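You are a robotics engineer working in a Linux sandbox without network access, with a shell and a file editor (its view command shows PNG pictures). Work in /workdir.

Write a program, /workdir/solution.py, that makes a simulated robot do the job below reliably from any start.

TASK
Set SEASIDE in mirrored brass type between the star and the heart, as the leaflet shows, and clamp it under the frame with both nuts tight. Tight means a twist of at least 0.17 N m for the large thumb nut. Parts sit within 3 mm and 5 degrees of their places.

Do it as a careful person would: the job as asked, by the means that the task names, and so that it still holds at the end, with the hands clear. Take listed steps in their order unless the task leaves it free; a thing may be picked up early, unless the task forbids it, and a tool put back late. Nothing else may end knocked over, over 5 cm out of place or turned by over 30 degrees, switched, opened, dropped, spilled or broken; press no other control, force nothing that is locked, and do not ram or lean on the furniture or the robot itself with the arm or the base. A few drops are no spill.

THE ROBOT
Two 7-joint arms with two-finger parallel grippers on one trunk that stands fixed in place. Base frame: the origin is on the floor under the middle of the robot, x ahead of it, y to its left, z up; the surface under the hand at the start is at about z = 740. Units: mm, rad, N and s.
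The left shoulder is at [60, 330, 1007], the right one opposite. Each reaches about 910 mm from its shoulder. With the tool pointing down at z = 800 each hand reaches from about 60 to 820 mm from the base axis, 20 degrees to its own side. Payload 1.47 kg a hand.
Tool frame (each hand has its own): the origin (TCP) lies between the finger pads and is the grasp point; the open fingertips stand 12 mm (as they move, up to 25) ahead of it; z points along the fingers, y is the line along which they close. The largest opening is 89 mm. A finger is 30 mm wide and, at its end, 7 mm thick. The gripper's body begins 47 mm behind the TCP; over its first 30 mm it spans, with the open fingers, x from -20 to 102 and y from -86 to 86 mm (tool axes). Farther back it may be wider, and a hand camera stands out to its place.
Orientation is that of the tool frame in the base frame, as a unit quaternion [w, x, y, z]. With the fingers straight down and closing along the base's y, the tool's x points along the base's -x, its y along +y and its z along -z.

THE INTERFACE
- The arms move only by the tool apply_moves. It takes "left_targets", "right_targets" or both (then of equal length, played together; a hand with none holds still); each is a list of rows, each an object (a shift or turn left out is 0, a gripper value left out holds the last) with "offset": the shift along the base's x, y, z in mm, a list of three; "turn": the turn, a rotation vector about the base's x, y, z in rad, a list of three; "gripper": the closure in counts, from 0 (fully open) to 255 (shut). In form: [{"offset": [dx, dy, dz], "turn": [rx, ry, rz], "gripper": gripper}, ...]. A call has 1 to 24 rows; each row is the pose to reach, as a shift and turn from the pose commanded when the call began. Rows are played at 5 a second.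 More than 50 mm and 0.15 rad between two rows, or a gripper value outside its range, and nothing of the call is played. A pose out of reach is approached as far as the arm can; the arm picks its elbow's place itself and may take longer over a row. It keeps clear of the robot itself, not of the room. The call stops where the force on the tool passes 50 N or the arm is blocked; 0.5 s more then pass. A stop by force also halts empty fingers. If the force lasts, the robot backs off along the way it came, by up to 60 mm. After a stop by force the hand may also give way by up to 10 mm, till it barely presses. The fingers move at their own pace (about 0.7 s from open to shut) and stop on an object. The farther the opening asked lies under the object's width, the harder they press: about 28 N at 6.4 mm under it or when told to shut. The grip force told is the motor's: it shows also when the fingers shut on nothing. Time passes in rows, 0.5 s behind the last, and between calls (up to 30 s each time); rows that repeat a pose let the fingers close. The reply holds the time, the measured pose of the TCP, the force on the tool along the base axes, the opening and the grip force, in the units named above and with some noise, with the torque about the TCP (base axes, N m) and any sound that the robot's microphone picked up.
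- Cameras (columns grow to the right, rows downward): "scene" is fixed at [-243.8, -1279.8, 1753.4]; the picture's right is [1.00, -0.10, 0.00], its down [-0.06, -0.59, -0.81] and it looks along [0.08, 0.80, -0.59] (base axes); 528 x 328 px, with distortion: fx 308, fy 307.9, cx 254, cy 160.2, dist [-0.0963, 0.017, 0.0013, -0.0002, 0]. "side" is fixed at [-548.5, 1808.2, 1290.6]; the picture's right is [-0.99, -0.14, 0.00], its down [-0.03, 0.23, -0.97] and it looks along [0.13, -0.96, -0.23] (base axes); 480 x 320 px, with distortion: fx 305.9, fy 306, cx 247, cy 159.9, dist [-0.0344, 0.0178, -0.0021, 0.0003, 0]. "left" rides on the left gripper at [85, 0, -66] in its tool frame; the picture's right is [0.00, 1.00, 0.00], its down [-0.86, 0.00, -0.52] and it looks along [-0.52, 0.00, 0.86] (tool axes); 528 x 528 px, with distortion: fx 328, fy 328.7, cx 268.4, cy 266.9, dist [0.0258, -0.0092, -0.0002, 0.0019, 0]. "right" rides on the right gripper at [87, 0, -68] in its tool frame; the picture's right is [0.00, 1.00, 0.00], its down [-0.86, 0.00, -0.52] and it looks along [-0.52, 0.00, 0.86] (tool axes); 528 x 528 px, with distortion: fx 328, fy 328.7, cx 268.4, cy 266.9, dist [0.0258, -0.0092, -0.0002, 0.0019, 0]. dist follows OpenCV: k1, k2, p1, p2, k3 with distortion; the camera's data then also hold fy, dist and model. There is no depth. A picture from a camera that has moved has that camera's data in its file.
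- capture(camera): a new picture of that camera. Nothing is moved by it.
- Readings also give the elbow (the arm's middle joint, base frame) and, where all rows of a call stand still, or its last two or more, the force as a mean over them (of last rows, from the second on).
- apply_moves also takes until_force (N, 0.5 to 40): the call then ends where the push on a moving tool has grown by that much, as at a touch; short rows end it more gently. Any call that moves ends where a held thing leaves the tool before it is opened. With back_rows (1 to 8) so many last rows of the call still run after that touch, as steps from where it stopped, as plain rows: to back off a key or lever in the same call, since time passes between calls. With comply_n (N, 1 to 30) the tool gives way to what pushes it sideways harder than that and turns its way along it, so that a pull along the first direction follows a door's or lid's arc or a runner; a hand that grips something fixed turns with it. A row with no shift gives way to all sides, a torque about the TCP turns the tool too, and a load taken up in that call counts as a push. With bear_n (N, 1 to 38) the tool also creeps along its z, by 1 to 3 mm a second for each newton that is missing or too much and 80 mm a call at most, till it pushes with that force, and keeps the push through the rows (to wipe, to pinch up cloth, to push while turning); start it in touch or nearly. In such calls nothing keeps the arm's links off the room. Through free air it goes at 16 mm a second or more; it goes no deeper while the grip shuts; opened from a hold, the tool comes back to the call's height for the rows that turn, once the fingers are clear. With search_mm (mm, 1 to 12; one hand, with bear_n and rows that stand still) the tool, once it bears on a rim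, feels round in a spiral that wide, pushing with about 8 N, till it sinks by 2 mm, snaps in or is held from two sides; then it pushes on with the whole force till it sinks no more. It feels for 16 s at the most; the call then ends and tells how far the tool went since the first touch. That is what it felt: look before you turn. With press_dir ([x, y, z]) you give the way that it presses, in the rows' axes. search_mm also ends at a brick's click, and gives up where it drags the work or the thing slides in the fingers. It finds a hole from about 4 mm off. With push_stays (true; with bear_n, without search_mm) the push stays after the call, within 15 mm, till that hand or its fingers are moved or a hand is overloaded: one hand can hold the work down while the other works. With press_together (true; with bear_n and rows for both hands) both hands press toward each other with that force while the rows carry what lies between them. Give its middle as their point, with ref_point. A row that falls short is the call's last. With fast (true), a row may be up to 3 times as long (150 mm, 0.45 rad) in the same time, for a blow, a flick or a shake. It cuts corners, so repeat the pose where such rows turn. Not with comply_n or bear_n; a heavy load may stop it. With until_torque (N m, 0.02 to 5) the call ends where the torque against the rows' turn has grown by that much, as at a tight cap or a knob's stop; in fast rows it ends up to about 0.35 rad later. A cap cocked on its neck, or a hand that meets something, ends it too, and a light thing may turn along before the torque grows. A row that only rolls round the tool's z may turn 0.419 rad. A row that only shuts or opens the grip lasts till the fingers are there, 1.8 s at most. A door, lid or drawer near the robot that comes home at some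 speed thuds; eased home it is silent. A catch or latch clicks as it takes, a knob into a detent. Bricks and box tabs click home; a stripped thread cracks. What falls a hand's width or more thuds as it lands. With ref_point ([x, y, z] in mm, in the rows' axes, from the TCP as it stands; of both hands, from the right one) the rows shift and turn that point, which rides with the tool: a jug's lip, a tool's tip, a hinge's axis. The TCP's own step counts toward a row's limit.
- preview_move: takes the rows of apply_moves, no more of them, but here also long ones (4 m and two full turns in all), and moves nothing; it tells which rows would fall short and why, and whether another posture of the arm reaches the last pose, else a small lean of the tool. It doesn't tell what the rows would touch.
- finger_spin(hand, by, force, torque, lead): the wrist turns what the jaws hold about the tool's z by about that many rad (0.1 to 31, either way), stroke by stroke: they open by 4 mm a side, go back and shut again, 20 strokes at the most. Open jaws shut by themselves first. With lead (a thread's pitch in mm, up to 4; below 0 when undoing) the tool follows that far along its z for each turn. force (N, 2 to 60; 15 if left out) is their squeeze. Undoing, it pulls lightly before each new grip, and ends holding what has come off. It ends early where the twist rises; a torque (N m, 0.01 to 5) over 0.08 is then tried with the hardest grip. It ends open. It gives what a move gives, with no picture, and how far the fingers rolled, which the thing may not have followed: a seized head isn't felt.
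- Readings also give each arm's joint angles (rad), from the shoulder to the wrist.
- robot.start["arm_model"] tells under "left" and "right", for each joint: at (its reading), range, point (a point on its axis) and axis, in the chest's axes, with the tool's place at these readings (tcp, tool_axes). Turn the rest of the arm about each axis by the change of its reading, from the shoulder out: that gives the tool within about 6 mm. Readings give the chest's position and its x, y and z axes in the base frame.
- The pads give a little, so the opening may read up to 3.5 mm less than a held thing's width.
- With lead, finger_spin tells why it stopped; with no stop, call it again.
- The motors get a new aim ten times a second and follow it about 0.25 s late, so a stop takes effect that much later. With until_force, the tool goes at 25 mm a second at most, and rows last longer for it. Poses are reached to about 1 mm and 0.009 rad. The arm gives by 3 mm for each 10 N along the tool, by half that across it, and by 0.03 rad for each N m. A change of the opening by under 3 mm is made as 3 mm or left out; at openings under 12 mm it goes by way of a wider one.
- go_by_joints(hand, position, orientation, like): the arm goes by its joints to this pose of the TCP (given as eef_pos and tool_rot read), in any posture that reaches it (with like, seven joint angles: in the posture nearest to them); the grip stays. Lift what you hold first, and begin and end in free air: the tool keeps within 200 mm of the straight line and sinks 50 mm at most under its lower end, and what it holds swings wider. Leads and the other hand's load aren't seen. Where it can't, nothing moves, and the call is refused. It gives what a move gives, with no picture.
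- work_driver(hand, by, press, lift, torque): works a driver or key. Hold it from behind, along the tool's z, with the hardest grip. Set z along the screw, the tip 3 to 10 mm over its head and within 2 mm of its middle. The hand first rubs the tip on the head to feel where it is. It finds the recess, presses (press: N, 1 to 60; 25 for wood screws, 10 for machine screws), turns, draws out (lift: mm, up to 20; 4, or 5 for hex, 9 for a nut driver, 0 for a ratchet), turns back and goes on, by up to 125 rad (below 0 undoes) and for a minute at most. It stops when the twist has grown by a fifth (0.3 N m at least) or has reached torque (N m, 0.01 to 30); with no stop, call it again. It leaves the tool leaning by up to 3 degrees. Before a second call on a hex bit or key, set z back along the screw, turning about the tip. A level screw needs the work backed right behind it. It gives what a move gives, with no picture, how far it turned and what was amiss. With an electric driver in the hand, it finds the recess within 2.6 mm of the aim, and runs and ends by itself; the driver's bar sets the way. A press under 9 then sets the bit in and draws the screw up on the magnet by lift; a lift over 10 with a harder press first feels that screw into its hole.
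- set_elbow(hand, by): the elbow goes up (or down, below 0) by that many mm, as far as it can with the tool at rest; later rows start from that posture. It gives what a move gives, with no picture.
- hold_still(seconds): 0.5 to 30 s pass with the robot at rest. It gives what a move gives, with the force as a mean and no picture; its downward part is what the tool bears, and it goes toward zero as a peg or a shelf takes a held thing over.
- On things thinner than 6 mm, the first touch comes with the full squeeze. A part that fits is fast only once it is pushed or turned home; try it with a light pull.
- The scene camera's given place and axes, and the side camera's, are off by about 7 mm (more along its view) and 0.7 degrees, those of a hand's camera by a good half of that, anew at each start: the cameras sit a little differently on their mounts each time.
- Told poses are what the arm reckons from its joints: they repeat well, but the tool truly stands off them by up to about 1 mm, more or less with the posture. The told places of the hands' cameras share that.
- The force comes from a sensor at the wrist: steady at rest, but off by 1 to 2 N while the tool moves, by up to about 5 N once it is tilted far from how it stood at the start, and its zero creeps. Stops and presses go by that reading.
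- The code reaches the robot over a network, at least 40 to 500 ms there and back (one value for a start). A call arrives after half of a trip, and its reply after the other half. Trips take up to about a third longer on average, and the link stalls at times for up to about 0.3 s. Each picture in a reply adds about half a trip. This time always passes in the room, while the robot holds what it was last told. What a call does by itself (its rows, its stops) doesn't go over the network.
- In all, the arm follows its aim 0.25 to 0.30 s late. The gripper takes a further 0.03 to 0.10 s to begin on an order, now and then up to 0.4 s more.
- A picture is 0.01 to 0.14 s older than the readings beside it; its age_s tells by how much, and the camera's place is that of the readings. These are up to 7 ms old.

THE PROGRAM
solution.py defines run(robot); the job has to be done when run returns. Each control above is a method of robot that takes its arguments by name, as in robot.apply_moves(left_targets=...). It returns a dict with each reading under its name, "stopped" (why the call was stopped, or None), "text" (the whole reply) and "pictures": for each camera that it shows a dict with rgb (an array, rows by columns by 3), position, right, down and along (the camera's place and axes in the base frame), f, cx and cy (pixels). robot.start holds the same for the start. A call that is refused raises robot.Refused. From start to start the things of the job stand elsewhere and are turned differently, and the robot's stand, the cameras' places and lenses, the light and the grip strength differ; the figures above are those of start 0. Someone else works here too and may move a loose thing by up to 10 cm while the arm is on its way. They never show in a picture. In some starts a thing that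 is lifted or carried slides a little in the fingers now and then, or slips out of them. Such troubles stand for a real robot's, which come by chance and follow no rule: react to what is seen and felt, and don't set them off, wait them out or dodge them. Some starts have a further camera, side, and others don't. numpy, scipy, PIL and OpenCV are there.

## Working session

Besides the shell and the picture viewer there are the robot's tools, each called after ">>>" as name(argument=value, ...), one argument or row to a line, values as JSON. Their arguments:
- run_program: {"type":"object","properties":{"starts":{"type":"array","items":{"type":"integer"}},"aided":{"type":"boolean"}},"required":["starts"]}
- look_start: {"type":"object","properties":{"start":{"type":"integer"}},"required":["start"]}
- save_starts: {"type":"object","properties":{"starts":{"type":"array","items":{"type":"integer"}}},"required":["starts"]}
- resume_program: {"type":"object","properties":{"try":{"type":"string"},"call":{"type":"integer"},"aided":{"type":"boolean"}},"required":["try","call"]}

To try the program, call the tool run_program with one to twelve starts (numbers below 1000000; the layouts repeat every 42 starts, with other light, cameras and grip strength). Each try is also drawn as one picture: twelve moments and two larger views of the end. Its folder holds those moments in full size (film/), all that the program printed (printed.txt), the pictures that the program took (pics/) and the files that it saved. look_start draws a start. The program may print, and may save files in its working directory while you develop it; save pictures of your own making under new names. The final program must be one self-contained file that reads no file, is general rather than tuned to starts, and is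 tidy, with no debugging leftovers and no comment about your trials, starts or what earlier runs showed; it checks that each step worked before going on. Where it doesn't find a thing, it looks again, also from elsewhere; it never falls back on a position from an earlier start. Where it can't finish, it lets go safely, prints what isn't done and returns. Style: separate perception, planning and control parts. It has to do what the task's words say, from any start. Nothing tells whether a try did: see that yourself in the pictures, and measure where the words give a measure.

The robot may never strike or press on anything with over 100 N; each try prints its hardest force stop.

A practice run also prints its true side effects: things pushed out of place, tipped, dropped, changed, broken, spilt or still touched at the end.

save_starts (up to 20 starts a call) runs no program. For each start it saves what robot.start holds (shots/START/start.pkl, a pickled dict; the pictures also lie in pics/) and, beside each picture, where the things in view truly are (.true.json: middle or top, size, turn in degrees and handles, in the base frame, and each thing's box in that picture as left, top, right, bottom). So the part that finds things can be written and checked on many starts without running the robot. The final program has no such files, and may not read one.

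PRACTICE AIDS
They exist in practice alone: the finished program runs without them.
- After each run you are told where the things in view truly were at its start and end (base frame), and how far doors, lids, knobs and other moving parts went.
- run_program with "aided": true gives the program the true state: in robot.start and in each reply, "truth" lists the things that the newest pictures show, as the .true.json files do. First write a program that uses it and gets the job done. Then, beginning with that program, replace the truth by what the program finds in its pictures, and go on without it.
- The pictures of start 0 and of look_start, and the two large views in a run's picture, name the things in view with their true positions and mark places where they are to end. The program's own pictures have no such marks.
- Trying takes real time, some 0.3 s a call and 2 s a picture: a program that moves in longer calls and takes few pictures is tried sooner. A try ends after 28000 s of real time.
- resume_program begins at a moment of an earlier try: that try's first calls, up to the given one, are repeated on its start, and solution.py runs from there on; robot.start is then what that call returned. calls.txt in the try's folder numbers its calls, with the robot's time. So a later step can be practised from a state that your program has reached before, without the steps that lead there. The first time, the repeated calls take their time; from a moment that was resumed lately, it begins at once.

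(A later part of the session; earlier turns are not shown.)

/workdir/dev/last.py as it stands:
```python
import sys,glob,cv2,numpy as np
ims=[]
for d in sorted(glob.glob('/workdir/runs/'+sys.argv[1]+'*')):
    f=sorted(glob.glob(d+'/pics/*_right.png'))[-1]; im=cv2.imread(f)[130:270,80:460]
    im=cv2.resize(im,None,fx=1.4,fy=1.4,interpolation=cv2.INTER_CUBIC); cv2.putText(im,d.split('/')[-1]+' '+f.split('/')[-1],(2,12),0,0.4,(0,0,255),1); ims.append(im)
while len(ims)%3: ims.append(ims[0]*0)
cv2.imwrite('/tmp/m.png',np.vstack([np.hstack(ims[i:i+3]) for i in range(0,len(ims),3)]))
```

>>> run_program(
  starts=[330,331,332,333,334,335,336,337,338,339,340,341],
)

```text
start 330: the program ran to its end; ended at 762 s after 466 calls; force stops 0; side effects: none; picture: runs/044_start330/film.png
truly, at the start (base frame, mm): type holder middle [639.0, -133.0, 760.0], turned 7.0 degrees; star type middle [662.0, 118.0, 760.0], turned -90.0 degrees; letter s type middle [734.0, 178.0, 760.0], turned 90.0 degrees; letter e type middle [606.0, 301.0, 760.0], turned 159.0 degrees; letter a type middle [590.0, 118.0, 760.0], turned -90.0 degrees; letter s type middle [662.0, 238.0, 760.0], turned 0.0 degrees; letter i type middle [590.0, 238.0, 760.0], turned -96.0 degrees; letter d type middle [730.0, 227.0, 760.0], turned -143.0 degrees; letter e type middle [662.0, 178.0, 760.0], turned -180.0 degrees; heart type middle [605.0, 167.0, 760.0], turned 9.0 degrees; clamp frame middle [706.0, -411.0, 759.0], turned -89.0 degrees; large thumb nut middle [604.0, -343.0, 758.0], turned -89.0 degrees; large thumb nut middle [601.0, -400.0, 758.0], turned -119.0 degrees; type board middle [660.0, 220.0, 744.0], turned -90.0 degrees; letter t type middle [662.0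, 298.0, 760.0], turned 85.0 degrees; clamp board middle [651.0, -412.0, 748.0], turned -89.0 degrees
truly, at the end (base frame, mm): type holder middle [401.0, -7.0, 760.0], turned 90.0 degrees; star type middle [401.0, 78.0, 766.0], turned 90.0 degrees; letter s type middle [401.0, -7.0, 766.0], turned 90.0 degrees; letter e type middle [401.0, -70.0, 766.0], turned 90.0 degrees; letter a type middle [401.0, 14.0, 766.0], turned 90.0 degrees; letter s type middle [401.0, 56.0, 766.0], turned -90.0 degrees; letter i type middle [401.0, -28.0, 766.0], turned -90.0 degrees; letter d type middle [401.0, -49.0, 766.0], turned 90.0 degrees; letter e type middle [401.0, 35.0, 766.0], turned 90.0 degrees; heart type middle [400.0, -91.0, 766.0], turned 90.0 degrees; clamp frame middle [401.0, -7.0, 763.0], turned -90.0 degrees; large thumb nut middle [401.0, 105.0, 777.0], turned -117.0 degrees; large thumb nut middle [400.0, -119.0, 777.0], turned -145.0 degrees; eyelet tin middle [565.0, -625.0, 755.0], turned -84.0 degrees; red tape gun middle [449.0, -727.0, 769.0], turned 0.0 degrees; clamp board middle [651.0, -412.0, 748.0], turned -89.0 degrees
Trying again to set type 7 (E), because the left hand missed its grip.
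Trying again to set type 9 (star), because a part slipped out of the left hand.
SEASIDE is set and clamped.

start 331: the program ran to its end; ended at 764 s after 424 calls; force stops 0; side effects: none; picture: runs/044_start331/film.png
truly, at the start (base frame, mm): type holder middle [581.0, -108.0, 760.0], turned -153.0 degrees; star type middle [612.0, 118.0, 760.0], turned -90.0 degrees; letter s type middle [684.0, 178.0, 760.0], turned 90.0 degrees; letter e type middle [540.0, 298.0, 760.0], turned -82.0 degrees; letter a type middle [540.0, 118.0, 760.0], turned -90.0 degrees; letter s type middle [602.0, 248.0, 760.0], turned 113.0 degrees; letter i type middle [540.0, 238.0, 760.0], turned -96.0 degrees; letter d type middle [684.0, 238.0, 760.0], turned 90.0 degrees; letter e type middle [612.0, 178.0, 760.0], turned -180.0 degrees; heart type middle [540.0, 178.0, 760.0], turned -85.0 degrees; clamp frame middle [652.0, -408.0, 759.0], turned -94.0 degrees; large thumb nut middle [558.0, -330.0, 758.0], turned -94.0 degrees; large thumb nut middle [542.0, -395.0, 758.0], turned -37.0 degrees; letter t type middle [612.0, 298.0, 760.0], turned 85.0 degrees; type board middle [610.0, 220.0, 744.0], turned -90.0 degrees; letter r type middle [684.0, 298.0, 760.0], turned -90.0 degrees
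truly, at the end (base frame, mm): type holder middle [399.0, -9.0, 760.0], turned -91.0 degrees; star type middle [398.0, -94.0, 766.0], turned -91.0 degrees; letter s type middle [399.0, -9.0, 766.0], turned 89.0 degrees; letter e type middle [400.0, 54.0, 766.0], turned -91.0 degrees; letter a type middle [399.0, -30.0, 766.0], turned -91.0 degrees; letter s type middle [398.0, -73.0, 766.0], turned 89.0 degrees; letter i type middle [399.0, 12.0, 766.0], turned -91.0 degrees; letter d type middle [400.0, 32.0, 766.0], turned -91.0 degrees; letter e type middle [399.0, -52.0, 766.0], turned -91.0 degrees; heart type middle [400.0, 75.0, 766.0], turned -91.0 degrees; clamp frame middle [399.0, -10.0, 763.0], turned -91.0 degrees; large thumb nut middle [398.0, -121.0, 777.0], turned -119.0 degrees; large thumb nut middle [400.0, 102.0, 777.0], turned -59.0 degrees; eyelet tin middle [515.0, -625.0, 755.0], turned -84.0 degrees; red tape gun middle [399.0, -728.0, 769.0], turned 0.0 degrees; clamp board middle [597.0, -404.0, 748.0], turned -94.0 degrees
SEASIDE is set and clamped.

start 332: the program ran to its end; ended at 1259 s after 627 calls; force stops 0; side effects: none; picture: runs/044_start332/film.png
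truly, at the start (base frame, mm): type holder middle [684.0, -40.0, 760.0], turned 144.0 degrees; star type middle [712.0, 168.0, 760.0], turned -90.0 degrees; letter s type middle [782.0, 239.0, 760.0], turned 91.0 degrees; letter e type middle [642.0, 332.0, 760.0], turned 51.0 degrees; letter a type middle [640.0, 168.0, 760.0], turned -90.0 degrees; letter s type middle [712.0, 288.0, 760.0], turned 0.0 degrees; letter i type middle [640.0, 288.0, 760.0], turned -96.0 degrees; letter d type middle [784.0, 288.0, 760.0], turned 90.0 degrees; letter e type middle [716.0, 244.0, 760.0], turned 73.0 degrees; heart type middle [640.0, 228.0, 760.0], turned -85.0 degrees; clamp frame middle [743.0, -344.0, 759.0], turned -94.0 degrees; large thumb nut middle [648.0, -268.0, 758.0], turned -94.0 degrees; large thumb nut middle [659.0, -339.0, 758.0], turned 14.0 degrees
truly, at the end (base frame, mm): type holder middle [401.0, -7.0, 760.0], turned 89.0 degrees; star type middle [402.0, 76.0, 766.0], turned 89.0 degrees; letter s type middle [402.0, 56.0, 766.0], turned 90.0 degrees; letter e type middle [401.0, 35.0, 766.0], turned 89.0 degrees; letter a type middle [401.0, 13.0, 766.0], turned 90.0 degrees; letter s type middle [401.0, -7.0, 766.0], turned 90.0 degrees; letter i type middle [401.0, -28.0, 766.0], turned -91.0 degrees; letter d type middle [401.0, -50.0, 766.0], turned 90.0 degrees; letter e type middle [400.0, -71.0, 766.0], turned 90.0 degrees; heart type middle [400.0, -91.0, 766.0], turned 89.0 degrees; clamp frame middle [402.0, -8.0, 763.0], turned -91.0 degrees; large thumb nut middle [400.0, -119.0, 777.0], turned -120.0 degrees; large thumb nut middle [402.0, 105.0, 777.0], turned -16.0 degrees; red tape gun middle [499.0, -677.0, 769.0],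 turned 0.0 degrees; eyelet tin middle [615.0, -575.0, 755.0], turned -84.0 degrees; clamp board middle [689.0, -341.0, 748.0], turned -94.0 degrees
truly, parts that move: brown carton left bottom flap turns from 90 (shut) to 0 (open) degrees: 0 at the start, 0 to 0 on the way, 0 at the end
Trying again to set type 1 (heart), because the type does not go into its pocket.
Trying again to set type 5 (S), because a part slipped out of the left hand.
Trying again to set type 7 (E), because a part slipped out of the left hand.
Trying again to put on the first nut, because a part slipped out of the right hand.
SEASIDE is set and clamped.

start 333: the program ran to its end; ended at 782 s after 415 calls; force stops 0; side effects: none; picture: runs/044_start333/film.png
truly, at the start (base frame, mm): type holder middle [595.0, 28.0, 760.0], turned -4.0 degrees; star type middle [612.0, 218.0, 760.0], turned -90.0 degrees; letter s type middle [684.0, 278.0, 760.0], turned 90.0 degrees; letter e type middle [540.0, 398.0, 760.0], turned -82.0 degrees; letter a type middle [540.0, 218.0, 760.0], turned -90.0 degrees; letter s type middle [612.0, 338.0, 760.0], turned 0.0 degrees; letter i type middle [540.0, 338.0, 760.0], turned -96.0 degrees; letter d type middle [684.0, 338.0, 760.0], turned 90.0 degrees; letter e type middle [612.0, 278.0, 760.0], turned -180.0 degrees; heart type middle [540.0, 278.0, 760.0], turned -85.0 degrees; clamp frame middle [671.0, -288.0, 759.0], turned -89.0 degrees; large thumb nut middle [586.0, -232.0, 758.0], turned -124.0 degrees; large thumb nut middle [574.0, -279.0, 758.0], turned -37.0 degrees; clamp board middle [616.0, -289.0, 748.0], turned -89.0 degrees; letter t type middle [612.0, 398.0, 760.0], turned 85.0 degrees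; type board middle [610.0, 320.0, 744.0], turned -90.0 degrees
truly, at the end (base frame, mm): type holder middle [399.0, 0.0, 760.0], turned 88.0 degrees; star type middle [402.0, 85.0, 766.0], turned 88.0 degrees; letter e type middle [401.0, 43.0, 766.0], turned 88.0 degrees; letter s type middle [401.0, 63.0, 766.0], turned 88.0 degrees; letter i type middle [398.0, -21.0, 766.0], turned -92.0 degrees; heart type middle [397.0, -84.0, 766.0], turned 88.0 degrees; clamp frame middle [399.0, 1.0, 763.0], turned -92.0 degrees; large thumb nut middle [403.0, 112.0, 777.0], turned -153.0 degrees; large thumb nut middle [396.0, -112.0, 777.0], turned -63.0 degrees; red tape gun middle [399.0, -628.0, 769.0], turned 0.0 degrees; eyelet tin middle [515.0, -525.0, 755.0], turned -84.0 degrees; letter t type middle [612.0, 398.0, 760.0], turned 85.0 degrees; type board middle [610.0, 320.0, 744.0], turned -90.0 degrees; brown carton left wall middle [375.0, -800.0, 750.0], turned to 2.0 degrees (shut 90.0, open 0.0); brown carton left bottom flap middle [288.0, -800.0, 750.0], turned to 0.0 degrees (shut 90.0, open 0.0); clamp board middle [616.0, -289.0, 748.0], turned -89.0 degrees
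truly, parts that move: brown carton left wall turns from 90 (shut) to 0 (open) degrees: 2 at the start, 2 to 2 on the way, 2 at the end; brown carton left bottom flap turns from 90 (shut) to 0 (open) degrees: 0 at the start, 0 to 0 on the way, 0 at the end
SEASIDE is set and clamped.

start 334: the program ran to its end; ended at 818 s after 478 calls; force stops 0; side effects: none; picture: runs/044_start334/film.png
truly, at the start (base frame, mm): type holder middle [624.0, -71.0, 760.0], turned -29.0 degrees; star type middle [661.0, 126.0, 760.0], turned -91.0 degrees; letter s type middle [730.0, 203.0, 760.0], turned 57.0 degrees; letter e type middle [593.0, 308.0, 760.0], turned -83.0 degrees; letter a type middle [589.0, 128.0, 760.0], turned -91.0 degrees; letter s type middle [651.0, 233.0, 760.0], turned 10.0 degrees; letter i type middle [592.0, 248.0, 760.0], turned -97.0 degrees; letter d type middle [736.0, 245.0, 760.0], turned 89.0 degrees; letter e type middle [662.0, 186.0, 760.0], turned 179.0 degrees; heart type middle [590.0, 188.0, 760.0], turned -86.0 degrees; clamp frame middle [707.0, -417.0, 759.0], turned -89.0 degrees; large thumb nut middle [606.0, -349.0, 758.0], turned -89.0 degrees; large thumb nut middle [607.0, -429.0, 758.0], turned -89.0 degrees; letter t type middle [665.0, 306.0, 760.0], turned 84.0 degrees; type board middle [661.0, 228.0, 744.0], turned -91.0 degrees; letter r type middle [737.0, 305.0, 760.0], turned -91.0 degrees
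truly, at the end (base frame, mm): type holder middle [401.0, -6.0, 760.0], turned -91.0 degrees; star type middle [400.0, -89.0, 766.0], turned -91.0 degrees; letter s type middle [400.0, -69.0, 766.0], turned 90.0 degrees; letter e type middle [402.0, 57.0, 766.0], turned -91.0 degrees; letter a type middle [401.0, -27.0, 766.0], turned -91.0 degrees; letter s type middle [401.0, -6.0, 766.0], turned 89.0 degrees; letter i type middle [401.0, 16.0, 766.0], turned -91.0 degrees; letter d type middle [401.0, 36.0, 766.0], turned -91.0 degrees; letter e type middle [400.0, -47.0, 766.0], turned -91.0 degrees; heart type middle [401.0, 79.0, 766.0], turned -91.0 degrees; clamp frame middle [401.0, -6.0, 763.0], turned -90.0 degrees; eyelet tin middle [565.0, -625.0, 755.0], turned -84.0 degrees; red tape gun middle [449.0, -728.0, 769.0], turned 0.0 degrees; clamp board middle [652.0, -418.0, 748.0], turned -89.0 degrees; letter t type middle [665.0, 306.0, 760.0], turned 84.0 degrees
Trying again to set type 4 (I), because the left hand missed its grip.
Trying again to set type 5 (S), because a part slipped out of the left hand.
Trying again to set type 8 (S), because a part slipped out of the left hand.
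SEASIDE is set and clamped.

start 335: the program ran to its end; ended at 777 s after 420 calls; force stops 0; side effects: none; picture: runs/044_start335/film.png
truly, at the start (base frame, mm): type holder middle [619.0, -91.0, 760.0], turned 54.0 degrees; star type middle [607.0, 132.0, 760.0], turned 11.0 degrees; letter s type middle [668.0, 193.0, 760.0], turned 116.0 degrees; letter e type middle [540.0, 298.0, 760.0], turned -82.0 degrees; letter a type middle [540.0, 118.0, 760.0], turned -90.0 degrees; letter s type middle [612.0, 238.0, 760.0], turned 0.0 degrees; letter i type middle [540.0, 238.0, 760.0], turned -96.0 degrees; letter d type middle [684.0, 238.0, 760.0], turned 90.0 degrees; letter e type middle [609.0, 188.0, 760.0], turned -155.0 degrees; heart type middle [540.0, 178.0, 760.0], turned -85.0 degrees; clamp frame middle [643.0, -372.0, 756.0], turned -102.0 degrees; large thumb nut middle [541.0, -302.0, 758.0], turned 131.0 degrees; large thumb nut middle [564.0, -390.0, 758.0], turned -87.0 degrees; clamp board middle [608.0, -377.0, 748.0], turned -87.0 degrees
truly, at the end (base frame, mm): type holder middle [400.0, -3.0, 760.0], turned 90.0 degrees; star type middle [400.0, 82.0, 766.0], turned 90.0 degrees; letter s type middle [400.0, -3.0, 766.0], turned 90.0 degrees; letter e type middle [400.0, 39.0, 766.0], turned 89.0 degrees; letter a type middle [400.0, 19.0, 766.0], turned 89.0 degrees; letter s type middle [400.0, 60.0, 766.0], turned -91.0 degrees; letter i type middle [399.0, -23.0, 766.0], turned -90.0 degrees; letter d type middle [399.0, -45.0, 766.0], turned 90.0 degrees; letter e type middle [399.0, -65.0, 766.0], turned 89.0 degrees; heart type middle [399.0, -86.0, 766.0], turned 90.0 degrees; clamp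 frame middle [400.0, -2.0, 763.0], turned -90.0 degrees; large thumb nut middle [400.0, 109.0, 777.0], turned 101.0 degrees; large thumb nut middle [399.0, -115.0, 777.0], turned -113.0 degrees; eyelet tin middle [515.0, -625.0, 755.0], turned -84.0 degrees; red tape gun middle [399.0, -728.0, 769.0], turned 0.0 degrees; clamp board middle [608.0, -377.0, 748.0], turned -87.0 degrees
SEASIDE is set and clamped.

start 336: the program ran to its end; ended at 981 s after 484 calls; force stops 0; side effects: none; picture: runs/044_start336/film.png
truly, at the start (base frame, mm): type holder middle [599.0, 30.0, 760.0], turned 44.0 degrees; star type middle [612.0, 218.0, 760.0], turned -90.0 degrees; letter s type middle [684.0, 278.0, 760.0], turned 90.0 degrees; letter e type middle [540.0, 398.0, 760.0], turned -82.0 degrees; letter a type middle [540.0, 218.0, 760.0], turned -90.0 degrees; letter s type middle [612.0, 338.0, 760.0], turned 0.0 degrees; letter i type middle [540.0, 338.0, 760.0], turned -96.0 degrees; letter d type middle [700.0, 338.0, 760.0], turned -30.0 degrees; letter e type middle [612.0, 278.0, 760.0], turned 180.0 degrees; heart type middle [540.0, 278.0, 760.0], turned -85.0 degrees; clamp frame middle [666.0, -290.0, 756.0], turned -111.0 degrees; large thumb nut middle [574.0, -247.0, 758.0], turned -77.0 degrees; large thumb nut middle [567.0, -316.0, 758.0], turned -91.0 degrees; letter t type middle [612.0, 398.0, 760.0], turned 85.0 degrees; type board middle [610.0, 320.0, 744.0], turned -90.0 degrees; letter r type middle [684.0, 398.0, 760.0], turned -90.0 degrees
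truly, at the end (base frame, mm): type holder middle [400.0, 2.0, 760.0], turned 87.0 degrees; star type middle [404.0, 86.0, 766.0], turned 87.0 degrees; letter s type middle [400.0, 1.0, 766.0], turned 87.0 degrees; letter e type middle [403.0, 44.0, 766.0], turned 87.0 degrees; letter a type middle [402.0, 23.0, 766.0], turned 87.0 degrees; letter s type middle [404.0, 65.0, 766.0], turned 87.0 degrees; letter i type middle [399.0, -19.0, 766.0], turned -92.0 degrees; letter d type middle [399.0, -40.0, 766.0], turned 88.0 degrees; letter e type middle [398.0, -61.0, 766.0], turned 88.0 degrees; heart type middle [397.0, -83.0, 766.0], turned 87.0 degrees; clamp frame middle [401.0, 2.0, 763.0], turned -93.0 degrees; large thumb nut middle [406.0, 114.0, 777.0], turned -107.0 degrees; large thumb nut middle [395.0, -110.0, 777.0], turned -117.0 degrees; red tape gun middle [399.0, -628.0, 769.0], turned 0.0 degrees; eyelet tin middle [515.0, -525.0, 755.0], turned -84.0 degrees; letter t type middle [612.0, 398.0, 760.0], turned 85.0 degrees
Trying again to set type 2 (E), because a part slipped out of the left hand.
Trying again to set type 5 (S), because a part slipped out of the left hand.
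Trying again to set type 7 (E), because a part slipped out of the left hand.
SEASIDE is set and clamped.

start 337: the program ran to its end; ended at 1793 s after 1112 calls; force stops 0; side effects: none; picture: runs/044_start337/film.png
truly, at the start (base frame, mm): type holder middle [575.0, -133.0, 760.0], turned -14.0 degrees; star type middle [612.0, 118.0, 760.0], turned -90.0 degrees; letter s type middle [684.0, 178.0, 760.0], turned 90.0 degrees; letter e type middle [540.0, 298.0, 760.0], turned -82.0 degrees; letter a type middle [540.0, 118.0, 760.0], turned -90.0 degrees; letter s type middle [612.0, 238.0, 760.0], turned 0.0 degrees; letter i type middle [540.0, 238.0, 760.0], turned -96.0 degrees; letter d type middle [689.0, 256.0, 760.0], turned -129.0 degrees; letter e type middle [612.0, 178.0, 760.0], turned 180.0 degrees; heart type middle [540.0, 178.0, 760.0], turned -85.0 degrees; clamp frame middle [661.0, -385.0, 756.0], turned -66.0 degrees; large thumb nut middle [544.0, -321.0, 758.0], turned -91.0 degrees; large thumb nut middle [543.0, -401.0, 758.0], turned -91.0 degrees; type board middle [610.0, 220.0, 744.0], turned -90.0 degrees; letter t type middle [612.0, 298.0, 760.0], turned 85.0 degrees; letter f type middle [684.0, 118.0, 760.0], turned -90.0 degrees
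truly, at the end (base frame, mm): type holder middle [402.0, -5.0, 760.0], turned -90.0 degrees; star type middle [401.0, -89.0, 766.0], turned -91.0 degrees; letter s type middle [402.0, -6.0, 766.0], turned 90.0 degrees; letter e type middle [402.0, 58.0, 766.0], turned -90.0 degrees; letter a type middle [402.0, -27.0, 766.0], turned -90.0 degrees; letter s type middle [401.0, -69.0, 766.0], turned -90.0 degrees; letter i type middle [402.0, 15.0, 766.0], turned -90.0 degrees; letter d type middle [402.0, 36.0, 766.0], turned -90.0 degrees; letter e type middle [402.0, -47.0, 766.0], turned -90.0 degrees; heart type middle [402.0, 78.0, 766.0], turned -90.0 degrees; clamp frame middle [402.0, -6.0, 763.0], turned -90.0 degrees; eyelet tin middle [515.0, -625.0, 755.0], turned -84.0 degrees; red tape gun middle [399.0, -728.0, 769.0], turned 0.0 degrees; clamp board middle [588.0, -392.0, 748.0], turned -91.0 degrees; letter t type middle [612.0, 298.0, 760.0], turned 85.0 degrees; type board middle [610.0, 220.0, 744.0], turned -90.0 degrees
Trying again to lay the frame, because the frame does not go down over the types.
Trying again to lay the frame, because the frame does not go down over the types.
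Trying again to lay the frame, because the frame does not go down over the types.
Trying again to lay the frame, because the frame does not go down over the types.
Trying again to lay the frame, because the frame does not go down over the types.
SEASIDE is set and clamped.

start 338: the program ran to its end; ended at 720 s after 436 calls; force stops 0; side effects: none; picture: runs/044_start338/film.png
truly, at the start (base frame, mm): type holder middle [611.0, -126.0, 760.0], turned 22.0 degrees; star type middle [612.0, 118.0, 760.0], turned -90.0 degrees; letter s type middle [674.0, 184.0, 760.0], turned -79.0 degrees; letter e type middle [540.0, 298.0, 760.0], turned -82.0 degrees; letter a type middle [540.0, 118.0, 760.0], turned -90.0 degrees; letter s type middle [623.0, 224.0, 760.0], turned -108.0 degrees; letter i type middle [540.0, 238.0, 760.0], turned -96.0 degrees; letter d type middle [684.0, 238.0, 760.0], turned 90.0 degrees; letter e type middle [612.0, 178.0, 760.0], turned -180.0 degrees; heart type middle [540.0, 178.0, 760.0], turned -85.0 degrees; clamp frame middle [662.0, -381.0, 759.0], turned -89.0 degrees; large thumb nut middle [560.0, -313.0, 758.0], turned -89.0 degrees; large thumb nut middle [544.0, -361.0, 758.0], turned 9.0 degrees; letter t type middle [612.0, 298.0, 760.0], turned 85.0 degrees; letter r type middle [684.0, 298.0, 760.0], turned -90.0 degrees; type board middle [610.0, 220.0, 744.0], turned -90.0 degrees
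truly, at the end (base frame, mm): type holder middle [400.0, -4.0, 760.0], turned 90.0 degrees; star type middle [401.0, 81.0, 766.0], turned 90.0 degrees; letter s type middle [401.0, -4.0, 766.0], turned -90.0 degrees; letter e type middle [401.0, 39.0, 766.0], turned 90.0 degrees; letter a type middle [401.0, 17.0, 766.0], turned 90.0 degrees; letter s type middle [401.0, 59.0, 766.0], turned -90.0 degrees; letter i type middle [400.0, -25.0, 766.0], turned -90.0 degrees; letter d type middle [400.0, -46.0, 766.0], turned 90.0 degrees; letter e type middle [400.0, -67.0, 766.0], turned 90.0 degrees; heart type middle [400.0, -88.0, 766.0], turned 90.0 degrees; clamp frame middle [400.0, -4.0, 763.0], turned -90.0 degrees; large thumb nut middle [400.0, 108.0, 777.0], turned -120.0 degrees; large thumb nut middle [400.0, -116.0, 777.0], turned -19.0 degrees; eyelet tin middle [515.0, -625.0, 755.0], turned -84.0 degrees; red tape gun middle [399.0, -728.0, 769.0], turned 0.0 degrees; clamp board middle [607.0, -382.0, 748.0], turned -89.0 degrees
SEASIDE is set and clamped.

start 339: the program ran to its end; ended at 908 s after 541 calls; force stops 0; side effects: none; picture: runs/044_start339/film.png
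truly, at the start (base frame, mm): type holder middle [613.0, -85.0, 760.0], turned -60.0 degrees; star type middle [662.0, 118.0, 760.0], turned -90.0 degrees; letter s type middle [734.0, 178.0, 760.0], turned 90.0 degrees; letter e type middle [594.0, 288.0, 760.0], turned 135.0 degrees; letter a type middle [590.0, 118.0, 760.0], turned -90.0 degrees; letter s type middle [675.0, 241.0, 760.0], turned -26.0 degrees; letter i type middle [590.0, 238.0, 760.0], turned -96.0 degrees; letter d type middle [749.0, 228.0, 760.0], turned 7.0 degrees; letter e type middle [662.0, 178.0, 760.0], turned -180.0 degrees; heart type middle [607.0, 185.0, 760.0], turned -152.0 degrees; clamp frame middle [711.0, -376.0, 759.0], turned -91.0 degrees; large thumb nut middle [612.0, -305.0, 758.0], turned -91.0 degrees; large thumb nut middle [593.0, -351.0, 758.0], turned -2.0 degrees; type board middle [660.0, 220.0, 744.0], turned -90.0 degrees; letter t type middle [662.0, 298.0, 760.0], turned 85.0 degrees; letter f type middle [734.0, 118.0, 760.0], turned -90.0 degrees
truly, at the end (base frame, mm): type holder middle [401.0, -6.0, 760.0], turned -91.0 degrees; star type middle [400.0, -91.0, 766.0], turned -91.0 degrees; letter s type middle [401.0, -6.0, 766.0], turned 89.0 degrees; letter e type middle [401.0, -48.0, 766.0], turned -91.0 degrees; letter a type middle [401.0, -27.0, 766.0], turned -90.0 degrees; letter s type middle [401.0, -69.0, 766.0], turned -91.0 degrees; letter i type middle [402.0, 15.0, 766.0], turned -91.0 degrees; letter d type middle [402.0, 36.0, 766.0], turned -91.0 degrees; letter e type middle [402.0, 57.0, 766.0], turned -91.0 degrees; heart type middle [402.0, 78.0, 766.0], turned -91.0 degrees; clamp frame middle [402.0, -7.0, 763.0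], turned -90.0 degrees; large thumb nut middle [400.0, -118.0, 777.0], turned -128.0 degrees; large thumb nut middle [402.0, 106.0, 777.0], turned -27.0 degrees; eyelet tin middle [565.0, -625.0, 755.0], turned -84.0 degrees; red tape gun middle [449.0, -727.0, 769.0], turned 0.0 degrees; clamp board middle [656.0, -375.0, 748.0], turned -91.0 degrees
Trying again to set type 2 (E), because a part slipped out of the left hand.
Trying again to set type 2 (E), because a part slipped out of the left hand.
Trying again to set type 2 (E), because a part slipped out of the left hand.
Trying again to set type 9 (star), because a part slipped out of the left hand.
SEASIDE is set and clamped.

start 340: the program ran to its end; ended at 777 s after 438 calls; force stops 0; side effects: none; picture: runs/044_start340/film.png
truly, at the start (base frame, mm): type holder middle [582.0, -24.0, 760.0], turned -34.0 degrees; star type middle [612.0, 168.0, 760.0], turned -90.0 degrees; letter s type middle [684.0, 228.0, 760.0], turned 90.0 degrees; letter e type middle [540.0, 348.0, 760.0], turned -82.0 degrees; letter a type middle [540.0, 168.0, 760.0], turned -90.0 degrees; letter s type middle [601.0, 276.0, 760.0], turned 91.0 degrees; letter i type middle [540.0, 288.0, 760.0], turned -96.0 degrees; letter d type middle [684.0, 288.0, 760.0], turned 90.0 degrees; letter e type middle [612.0, 228.0, 760.0], turned -180.0 degrees; heart type middle [540.0, 228.0, 760.0], turned -85.0 degrees; clamp frame middle [652.0, -368.0, 759.0], turned -98.0 degrees; large thumb nut middle [577.0, -303.0, 758.0], turned -4.0 degrees; large thumb nut middle [551.0, -364.0, 758.0], turned -98.0 degrees; type board middle [610.0, 270.0, 744.0], turned -90.0 degrees; letter t type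 middle [612.0, 348.0, 760.0], turned 85.0 degrees; letter f type middle [684.0, 168.0, 760.0], turned -90.0 degrees
truly, at the end (base frame, mm): type holder middle [399.0, -2.0, 760.0], turned -90.0 degrees; star type middle [398.0, -87.0, 766.0], turned -90.0 degrees; letter s type middle [399.0, -2.0, 766.0], turned 90.0 degrees; letter e type middle [399.0, 61.0, 766.0], turned -90.0 degrees; letter a type middle [399.0, -23.0, 766.0], turned -90.0 degrees; letter s type middle [398.0, -65.0, 766.0], turned 90.0 degrees; letter i type middle [399.0, 19.0, 766.0], turned -90.0 degrees; letter d type middle [399.0, 40.0, 766.0], turned -90.0 degrees; letter e type middle [399.0, -44.0, 766.0], turned -90.0 degrees; heart type middle [399.0, 82.0, 766.0], turned -90.0 degrees; clamp frame middle [399.0, -3.0, 763.0], turned -90.0 degrees; large thumb nut middle [398.0, -114.0, 777.0], turned -33.0 degrees; large thumb nut middle [399.0, 110.0, 777.0], turned -127.0 degrees; eyelet tin middle [515.0, -575.0, 755.0], turned -84.0 degrees; red tape gun middle [399.0, -678.0, 769.0], turned 0.0 degrees; clamp board middle [597.0, -360.0, 748.0], turned -98.0 degrees
Trying again to set type 2 (E), because a part slipped out of the left hand.
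SEASIDE is set and clamped.

start 341: the program ran to its end; ended at 1036 s after 588 calls; force stops 0; side effects: none; picture: runs/044_start341/film.png
truly, at the start (base frame, mm): type holder middle [605.0, -29.0, 760.0], turned -176.0 degrees; star type middle [662.0, 168.0, 760.0], turned -90.0 degrees; letter s type middle [734.0, 228.0, 760.0], turned 90.0 degrees; letter e type middle [590.0, 348.0, 760.0], turned -82.0 degrees; letter a type middle [571.0, 162.0, 760.0], turned 58.0 degrees; letter s type middle [662.0, 288.0, 760.0], turned 0.0 degrees; letter i type middle [590.0, 288.0, 760.0], turned -96.0 degrees; letter d type middle [734.0, 288.0, 760.0], turned 90.0 degrees; letter e type middle [657.0, 218.0, 760.0], turned -71.0 degrees; heart type middle [590.0, 228.0, 760.0], turned -85.0 degrees; clamp frame middle [722.0, -320.0, 759.0], turned -89.0 degrees; large thumb nut middle [622.0, -251.0, 758.0], turned -89.0 degrees; large thumb nut middle [602.0, -318.0, 758.0], turned -125.0 degrees; clamp board middle [667.0, -320.0, 748.0], turned -89.0 degrees; letter t type middle [662.0, 348.0, 760.0], turned 85.0 degrees; type board middle [660.0, 270.0, 744.0], turned -90.0 degrees
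truly, at the end (base frame, mm): type holder middle [400.0, -3.0, 760.0], turned -90.0 degrees; star type middle [399.0, -88.0, 766.0], turned -90.0 degrees; letter s type middle [400.0, -4.0, 766.0], turned 90.0 degrees; letter e type middle [400.0, 59.0, 766.0], turned -90.0 degrees; letter a type middle [400.0, -24.0, 766.0], turned -90.0 degrees; letter s type middle [399.0, -66.0, 766.0], turned 89.0 degrees; letter i type middle [400.0, 18.0, 766.0], turned -90.0 degrees; letter d type middle [400.0, 38.0, 766.0], turned -90.0 degrees; letter e type middle [399.0, -46.0, 766.0], turned -90.0 degrees; heart type middle [400.0, 81.0, 766.0], turned -91.0 degrees; clamp frame middle [400.0, -4.0, 763.0], turned -91.0 degrees; red tape gun middle [449.0, -677.0, 769.0], turned 0.0 degrees; eyelet tin middle [565.0, -575.0, 755.0], turned -84.0 degrees; letter t type middle [662.0, 348.0, 760.0], turned 85.0 degrees; clamp board middle [667.0, -320.0, 748.0], turned -89.0 degrees; brown carton left bottom flap middle [338.0, -850.0, 750.0], turned to 0.0 degrees (shut 90.0, open 0.0)
truly, parts that move: brown carton left bottom flap turns from 90 (shut) to 0 (open) degrees: 0 at the start, 0 to 0 on the way, 0 at the end
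Trying again to set type 1 (heart), because the left hand missed its grip.
Trying again to set type 9 (star), because a part slipped out of the left hand.
Trying again to put on the second nut, because a part slipped out of the right hand.
Trying again to put on the second nut, because the right hand missed its grip.
Trying again to put on the second nut, because the right hand missed its grip.
SEASIDE is set and clamped.
```

```bash
python3 /workdir/dev/last.py 044
```

```text
(no output)
```

View /tmp/m.png

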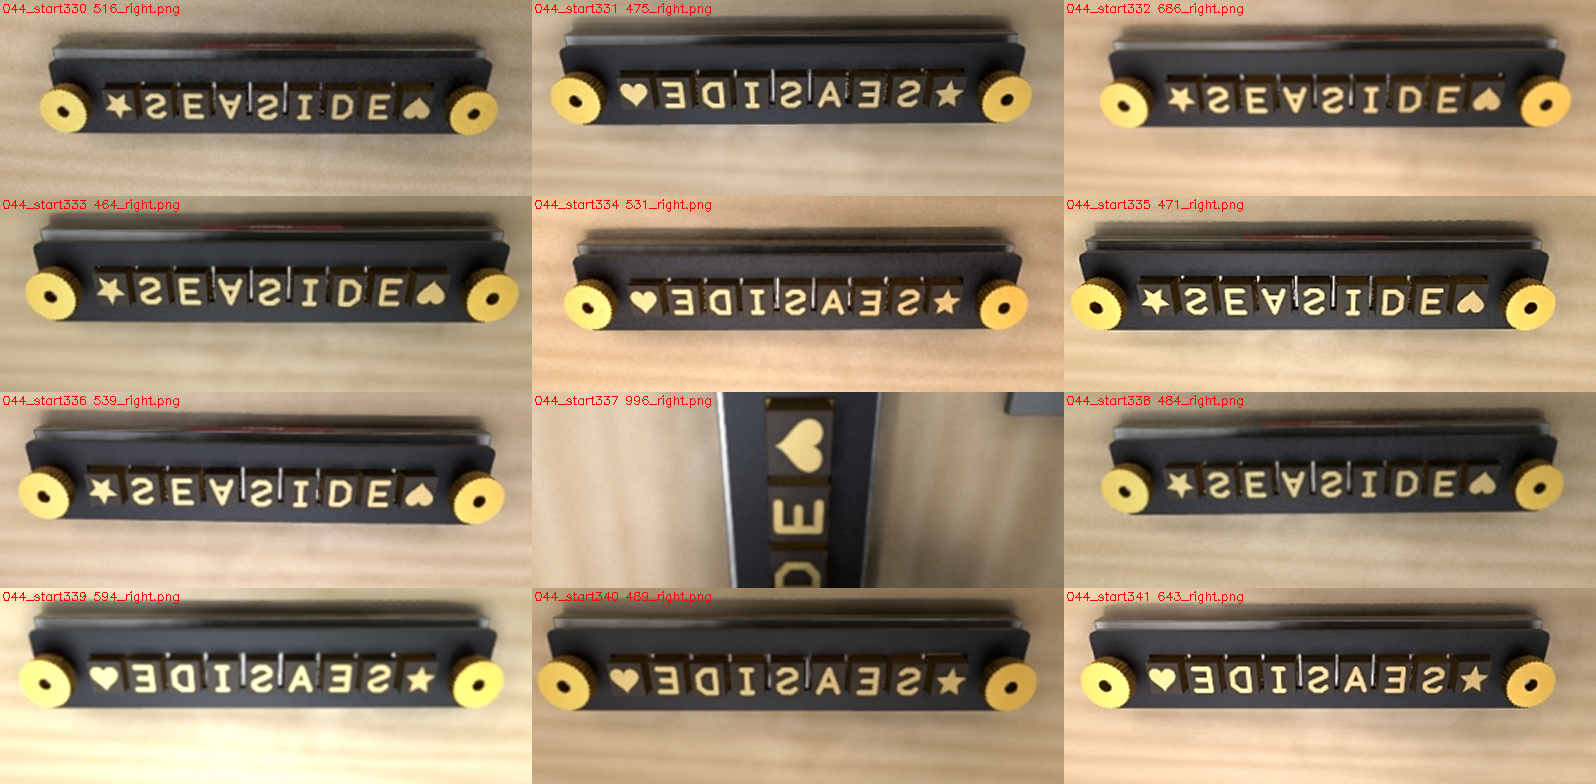

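```bash
cd /workdir; ls runs | tail -15; ls runs/044_start337; ls runs/044_start337/pics | sort -n | tail -8; cat runs/044_start337/printed.txt; cat dev/last.py
```

```text
043_start251
043_start263
043_start272
044_start330
044_start331
044_start332
044_start333
044_start334
044_start335
044_start336
044_start337
044_start338
044_start339
044_start340
044_start341
calls.txt
film
film.png
pics
printed.txt
solution.py
1143_right.json
1143_right.png
1148_right.json
1148_right.png
1174_right.json
1174_right.png
1179_right.json
1179_right.png
Trying again to lay the frame, because the frame does not go down over the types.
Trying again to lay the frame, because the frame does not go down over the types.
Trying again to lay the frame, because the frame does not go down over the types.
Trying again to lay the frame, because the frame does not go down over the types.
Trying again to lay the frame, because the frame does not go down over the types.
SEASIDE is set and clamped.
import sys,glob,cv2,numpy as np
ims=[]
for d in sorted(glob.glob('/workdir/runs/'+sys.argv[1]+'*')):
    f=sorted(glob.glob(d+'/pics/*_right.png'))[-1]; im=cv2.imread(f)[130:270,80:460]
    im=cv2.resize(im,None,fx=1.4,fy=1.4,interpolation=cv2.INTER_CUBIC); cv2.putText(im,d.split('/')[-1]+' '+f.split('/')[-1],(2,12),0,0.4,(0,0,255),1); ims.append(im)
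while len(ims)%3: ims.append(ims[0]*0)
cv2.imwrite('/tmp/m.png',np.vstack([np.hstack(ims[i:i+3]) for i in range(0,len(ims),3)]))
```

```bash
cd /workdir/dev; wc -l src/*.py; cat src/h_*.py | head -400
```

```text
   97 src/a_geometry.py
  114 src/b_parts.py
  183 src/c_camera.py
  113 src/d_glyphs.py
  317 src/e_things.py
  137 src/f_bench.py
  272 src/g_planning.py
  192 src/h_control.py
  542 src/i_job.py
 1967 total


# ======================================================================================
# Control
# ======================================================================================

class Setback(Exception):
    """A step went wrong; another attempt may put it right."""


class Arm:
    """One arm with its gripper and its camera."""

    def __init__(self, robot, side):
        self.robot = robot
        self.side = side
        self.reply = robot.start
        self.kinematics = Kinematics(robot.start, side)
        self.camera = Camera(robot.start['pictures'][side], self.pose)
        self.aim = self.pose    # the commanded pose, from which rows are counted
        self.load = None        # the grip by which a part is being carried
        self.focus = self.pose  # where the hand last held a part, or was about to

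    @property
    def pose(self):
        w, x, y, z = self.reply[f'{self.side}_tool_rot']
        pose = shift(*self.reply[f'{self.side}_eef_pos'])
        pose[:3, :3] = Rotation.from_quat([x, y, z, w]).as_matrix()
        return pose

    @property
    def opening(self):
        return self.reply[f'{self.side}_gripper_width']

    def call(self, control, **arguments):
        """Runs a control of the robot and gives the reason why it stopped, if any."""
        try:
            self.reply = getattr(self.robot, control)(**arguments)
        except self.robot.Refused as refusal:
            raise Setback(f'{control} was refused: {refusal}') from refusal
        if self.load:
            self.focus = self.pose
            if self.opening < self.load.width / 2:
                self.load, self.aim = None, self.pose
                raise Setback(f'a part slipped out of the {self.side} hand')
        return self.reply['stopped']

    def rows(self, rows, **options):
        return self.call('apply_moves', **{f'{self.side}_targets': rows}, **options)

    def look(self):
        self.call('hold_still', seconds=0.5)
        picture = self.robot.capture(camera=self.side)['pictures'][self.side]
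        return View(picture, self.camera, self.pose, self.opening)

    def open(self, opening):
        self.load = None
        if abs(opening - self.opening) > 1:
            self.rows([{'gripper': int(np.clip(round((89.2 - opening) / 0.3525), 0, 255))}])

    def shut_on(self, width, excess=2.5):
        self.focus = self.pose
        self.rows([{'gripper': 255}])
        if not -4 < self.opening - width < excess:
            raise Setback(f'the {self.side} hand missed its grip')

    def play(self, path, **options):
        """Goes through these poses and gives the reason why it stopped early, if it did."""
        for first in range(0, len(path), 20):
            part = path[first:first + 20]
            stopped = self.rows([{'offset': (pose[:3, 3] - self.aim[:3, 3]).tolist(),
                                  'turn': turn_between(self.aim, pose).tolist()} for pose in part], **options)
            if stopped:
                self.aim = self.pose
                return stopped
            self.aim = part[-1]
        return None

    def move(self, goal, step=35.0, angle_step=0.14):
        """Goes straight to the goal, with or without a load."""
        swing = self.kinematics.swing(self.aim, goal)
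        stopped = self.play(straight_path(self.aim, goal, swing, step, angle_step))
        if stopped or norm(self.pose[:3, 3] - goal[:3, 3]) > 8:
            self.aim = self.pose
            raise Setback(f'the {self.side} hand fell short: {stopped or "out of reach"}')

    def rise(self, z):
        if self.aim[2, 3] < z - 1:
            self.move(at_height(self.aim, z), step=20)

    def reachable(self, poses):
        for pose in poses:
            if self.kinematics.reaches(pose):
                return pose
        raise Setback(f'a place is out of reach of the {self.side} hand')

    def travel(self, goal):
        """Takes the empty hand to a goal at or over the safe height."""
        angles = self.kinematics.solve(goal)
        if angles is None:
            raise Setback(f'a pose is out of reach of the {self.side} hand')
        self.rise(SAFE_Z)
        x, y, z, w = Rotation.from_matrix(goal[:3, :3]).as_quat().tolist()
        stopped = self.call('go_by_joints', hand=self.side, position=goal[:3, 3].tolist(),
                            orientation=[w, x, y, z], like=angles.tolist())
        self.aim = self.pose if stopped else goal
        if stopped:
            raise Setback(f'the {self.side} hand was stopped: {stopped}')

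    def lower(self, z, force, slow=10.0, beyond=0.0):
        """Goes straight down to this height or that far beyond, slowly at the end, or till it meets the force.

        Returns how far above the height it ended.
        """
        start = self.aim
        heights = np.r_[np.arange(z + slow, start[2, 3] - 1, 5.0)[::-1],
                        np.arange(z - beyond, min(z + slow, start[2, 3]) - 0.5, 2.0)[::-1]]
        if self.play([at_height(start, height) for height in heights], until_force=force):
            if apart(self.aim, start) < 2:
                self.aim = at_height(start, self.aim[2, 3])
        return self.pose[2, 3] - z

    def rub(self, goal, force):
        """Goes slowly to over the goal, bearing down on whatever is under the fingers."""
        self.play(straight_path(self.aim, at_height(goal, self.aim[2, 3]), 0, 1.5, 0.1), bear_n=force)
        self.aim = self.pose

    def take(self, grip):
        """Comes down on a part and grips it.  Gives the tool's pose in the part's frame."""
        self.open(grip.opening)
        self.move(grip.hover)
        short = self.lower(grip.tool[2, 3], force=5, slow=grip.leeway + 2)
        if short > grip.leeway:
            raise Setback('the fingers met something on the way down')
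        if short > 1.5:
            self.move(shift(z=1.5) @ self.aim)
        self.shut_on(grip.width, grip.excess)
        self.load = grip
        x, _, z = (inv(grip.part) @ self.pose - grip.hold)[:3, 3]
        return shift(x, 0, z) @ grip.hold

    def put_down(self, tool):
        """Carries the load till the tool is at this pose, lets go and rises."""
        self.rise(max(CARRY_Z + self.load.hold[2, 3], tool[2, 3] + 10))
        self.move(at_height(tool, self.aim[2, 3]))
        self.lower(tool[2, 3], force=4, beyond=2)
        self.open(self.load.opening)
        self.rise(SAFE_Z)

    def let_go(self):
        """Puts back what the hand still carries, and takes the hand up."""
        if self.load:
            self.put_down(self.load.tool)
        elif self.aim[2, 3] < SAFE_Z - 1:
            self.open(min(OPEN, self.opening + 8))
            self.rise(SAFE_Z)

    def insert(self, seat, slack, play, force=5, slow=10.0):
        """Takes the held part over its place and down, and tells whether it came within slack of the seat.

        Where it meets the rim, it is lifted and tried a little to the side.
        """
        self.move(at_height(seat, self.aim[2, 3]))
        misses = []
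        while self.lower(seat[2, 3], force, slow, beyond=2) > slack:
            note('miss', self.pose[2, 3] - seat[2, 3], inv(seat) @ self.pose)
            misses.append((inv(seat) @ self.pose)[:3, 3])
            if len(misses) > 14:
                return False
            z = self.pose[2, 3] + 3
            self.play([at_height(self.aim, z), at_height(seat @ shift(*likeliest_offset(misses, play)), z)])
        note('insert', len(misses), self.pose[2, 3] - seat[2, 3], inv(seat) @ self.pose)
        return True

    def twist(self, angle, step, sink=0.0, **options):
        """Turns the downward tool clockwise on the spot.  Tells whether it was stopped."""
        start = self.aim
        goal = shift(z=-sink) @ start @ turn(z=angle)
        stopped = self.play(straight_path(start, goal, -angle, 50, step), **options)
        if stopped:
            self.aim = shift(*start[:2, 3], self.aim[2, 3]) @ attitude(yaw_of(self.aim @ DOWN))
        return bool(stopped)

    def roll_to(self, roll, z):
        self.twist(self.kinematics.sign * (self.kinematics.roll(self.aim) - roll), 0.4, self.aim[2, 3] - z)

    def stroke(self, *twist, **options):
        """Grips the nut between the fingers, twists and lets go.  Tells whether the twist was stopped."""
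        self.shut_on(NUT_WIDTH)
        stopped = self.twist(*twist, **options)
        self.open(NUT_OPENING)
        return stopped
```

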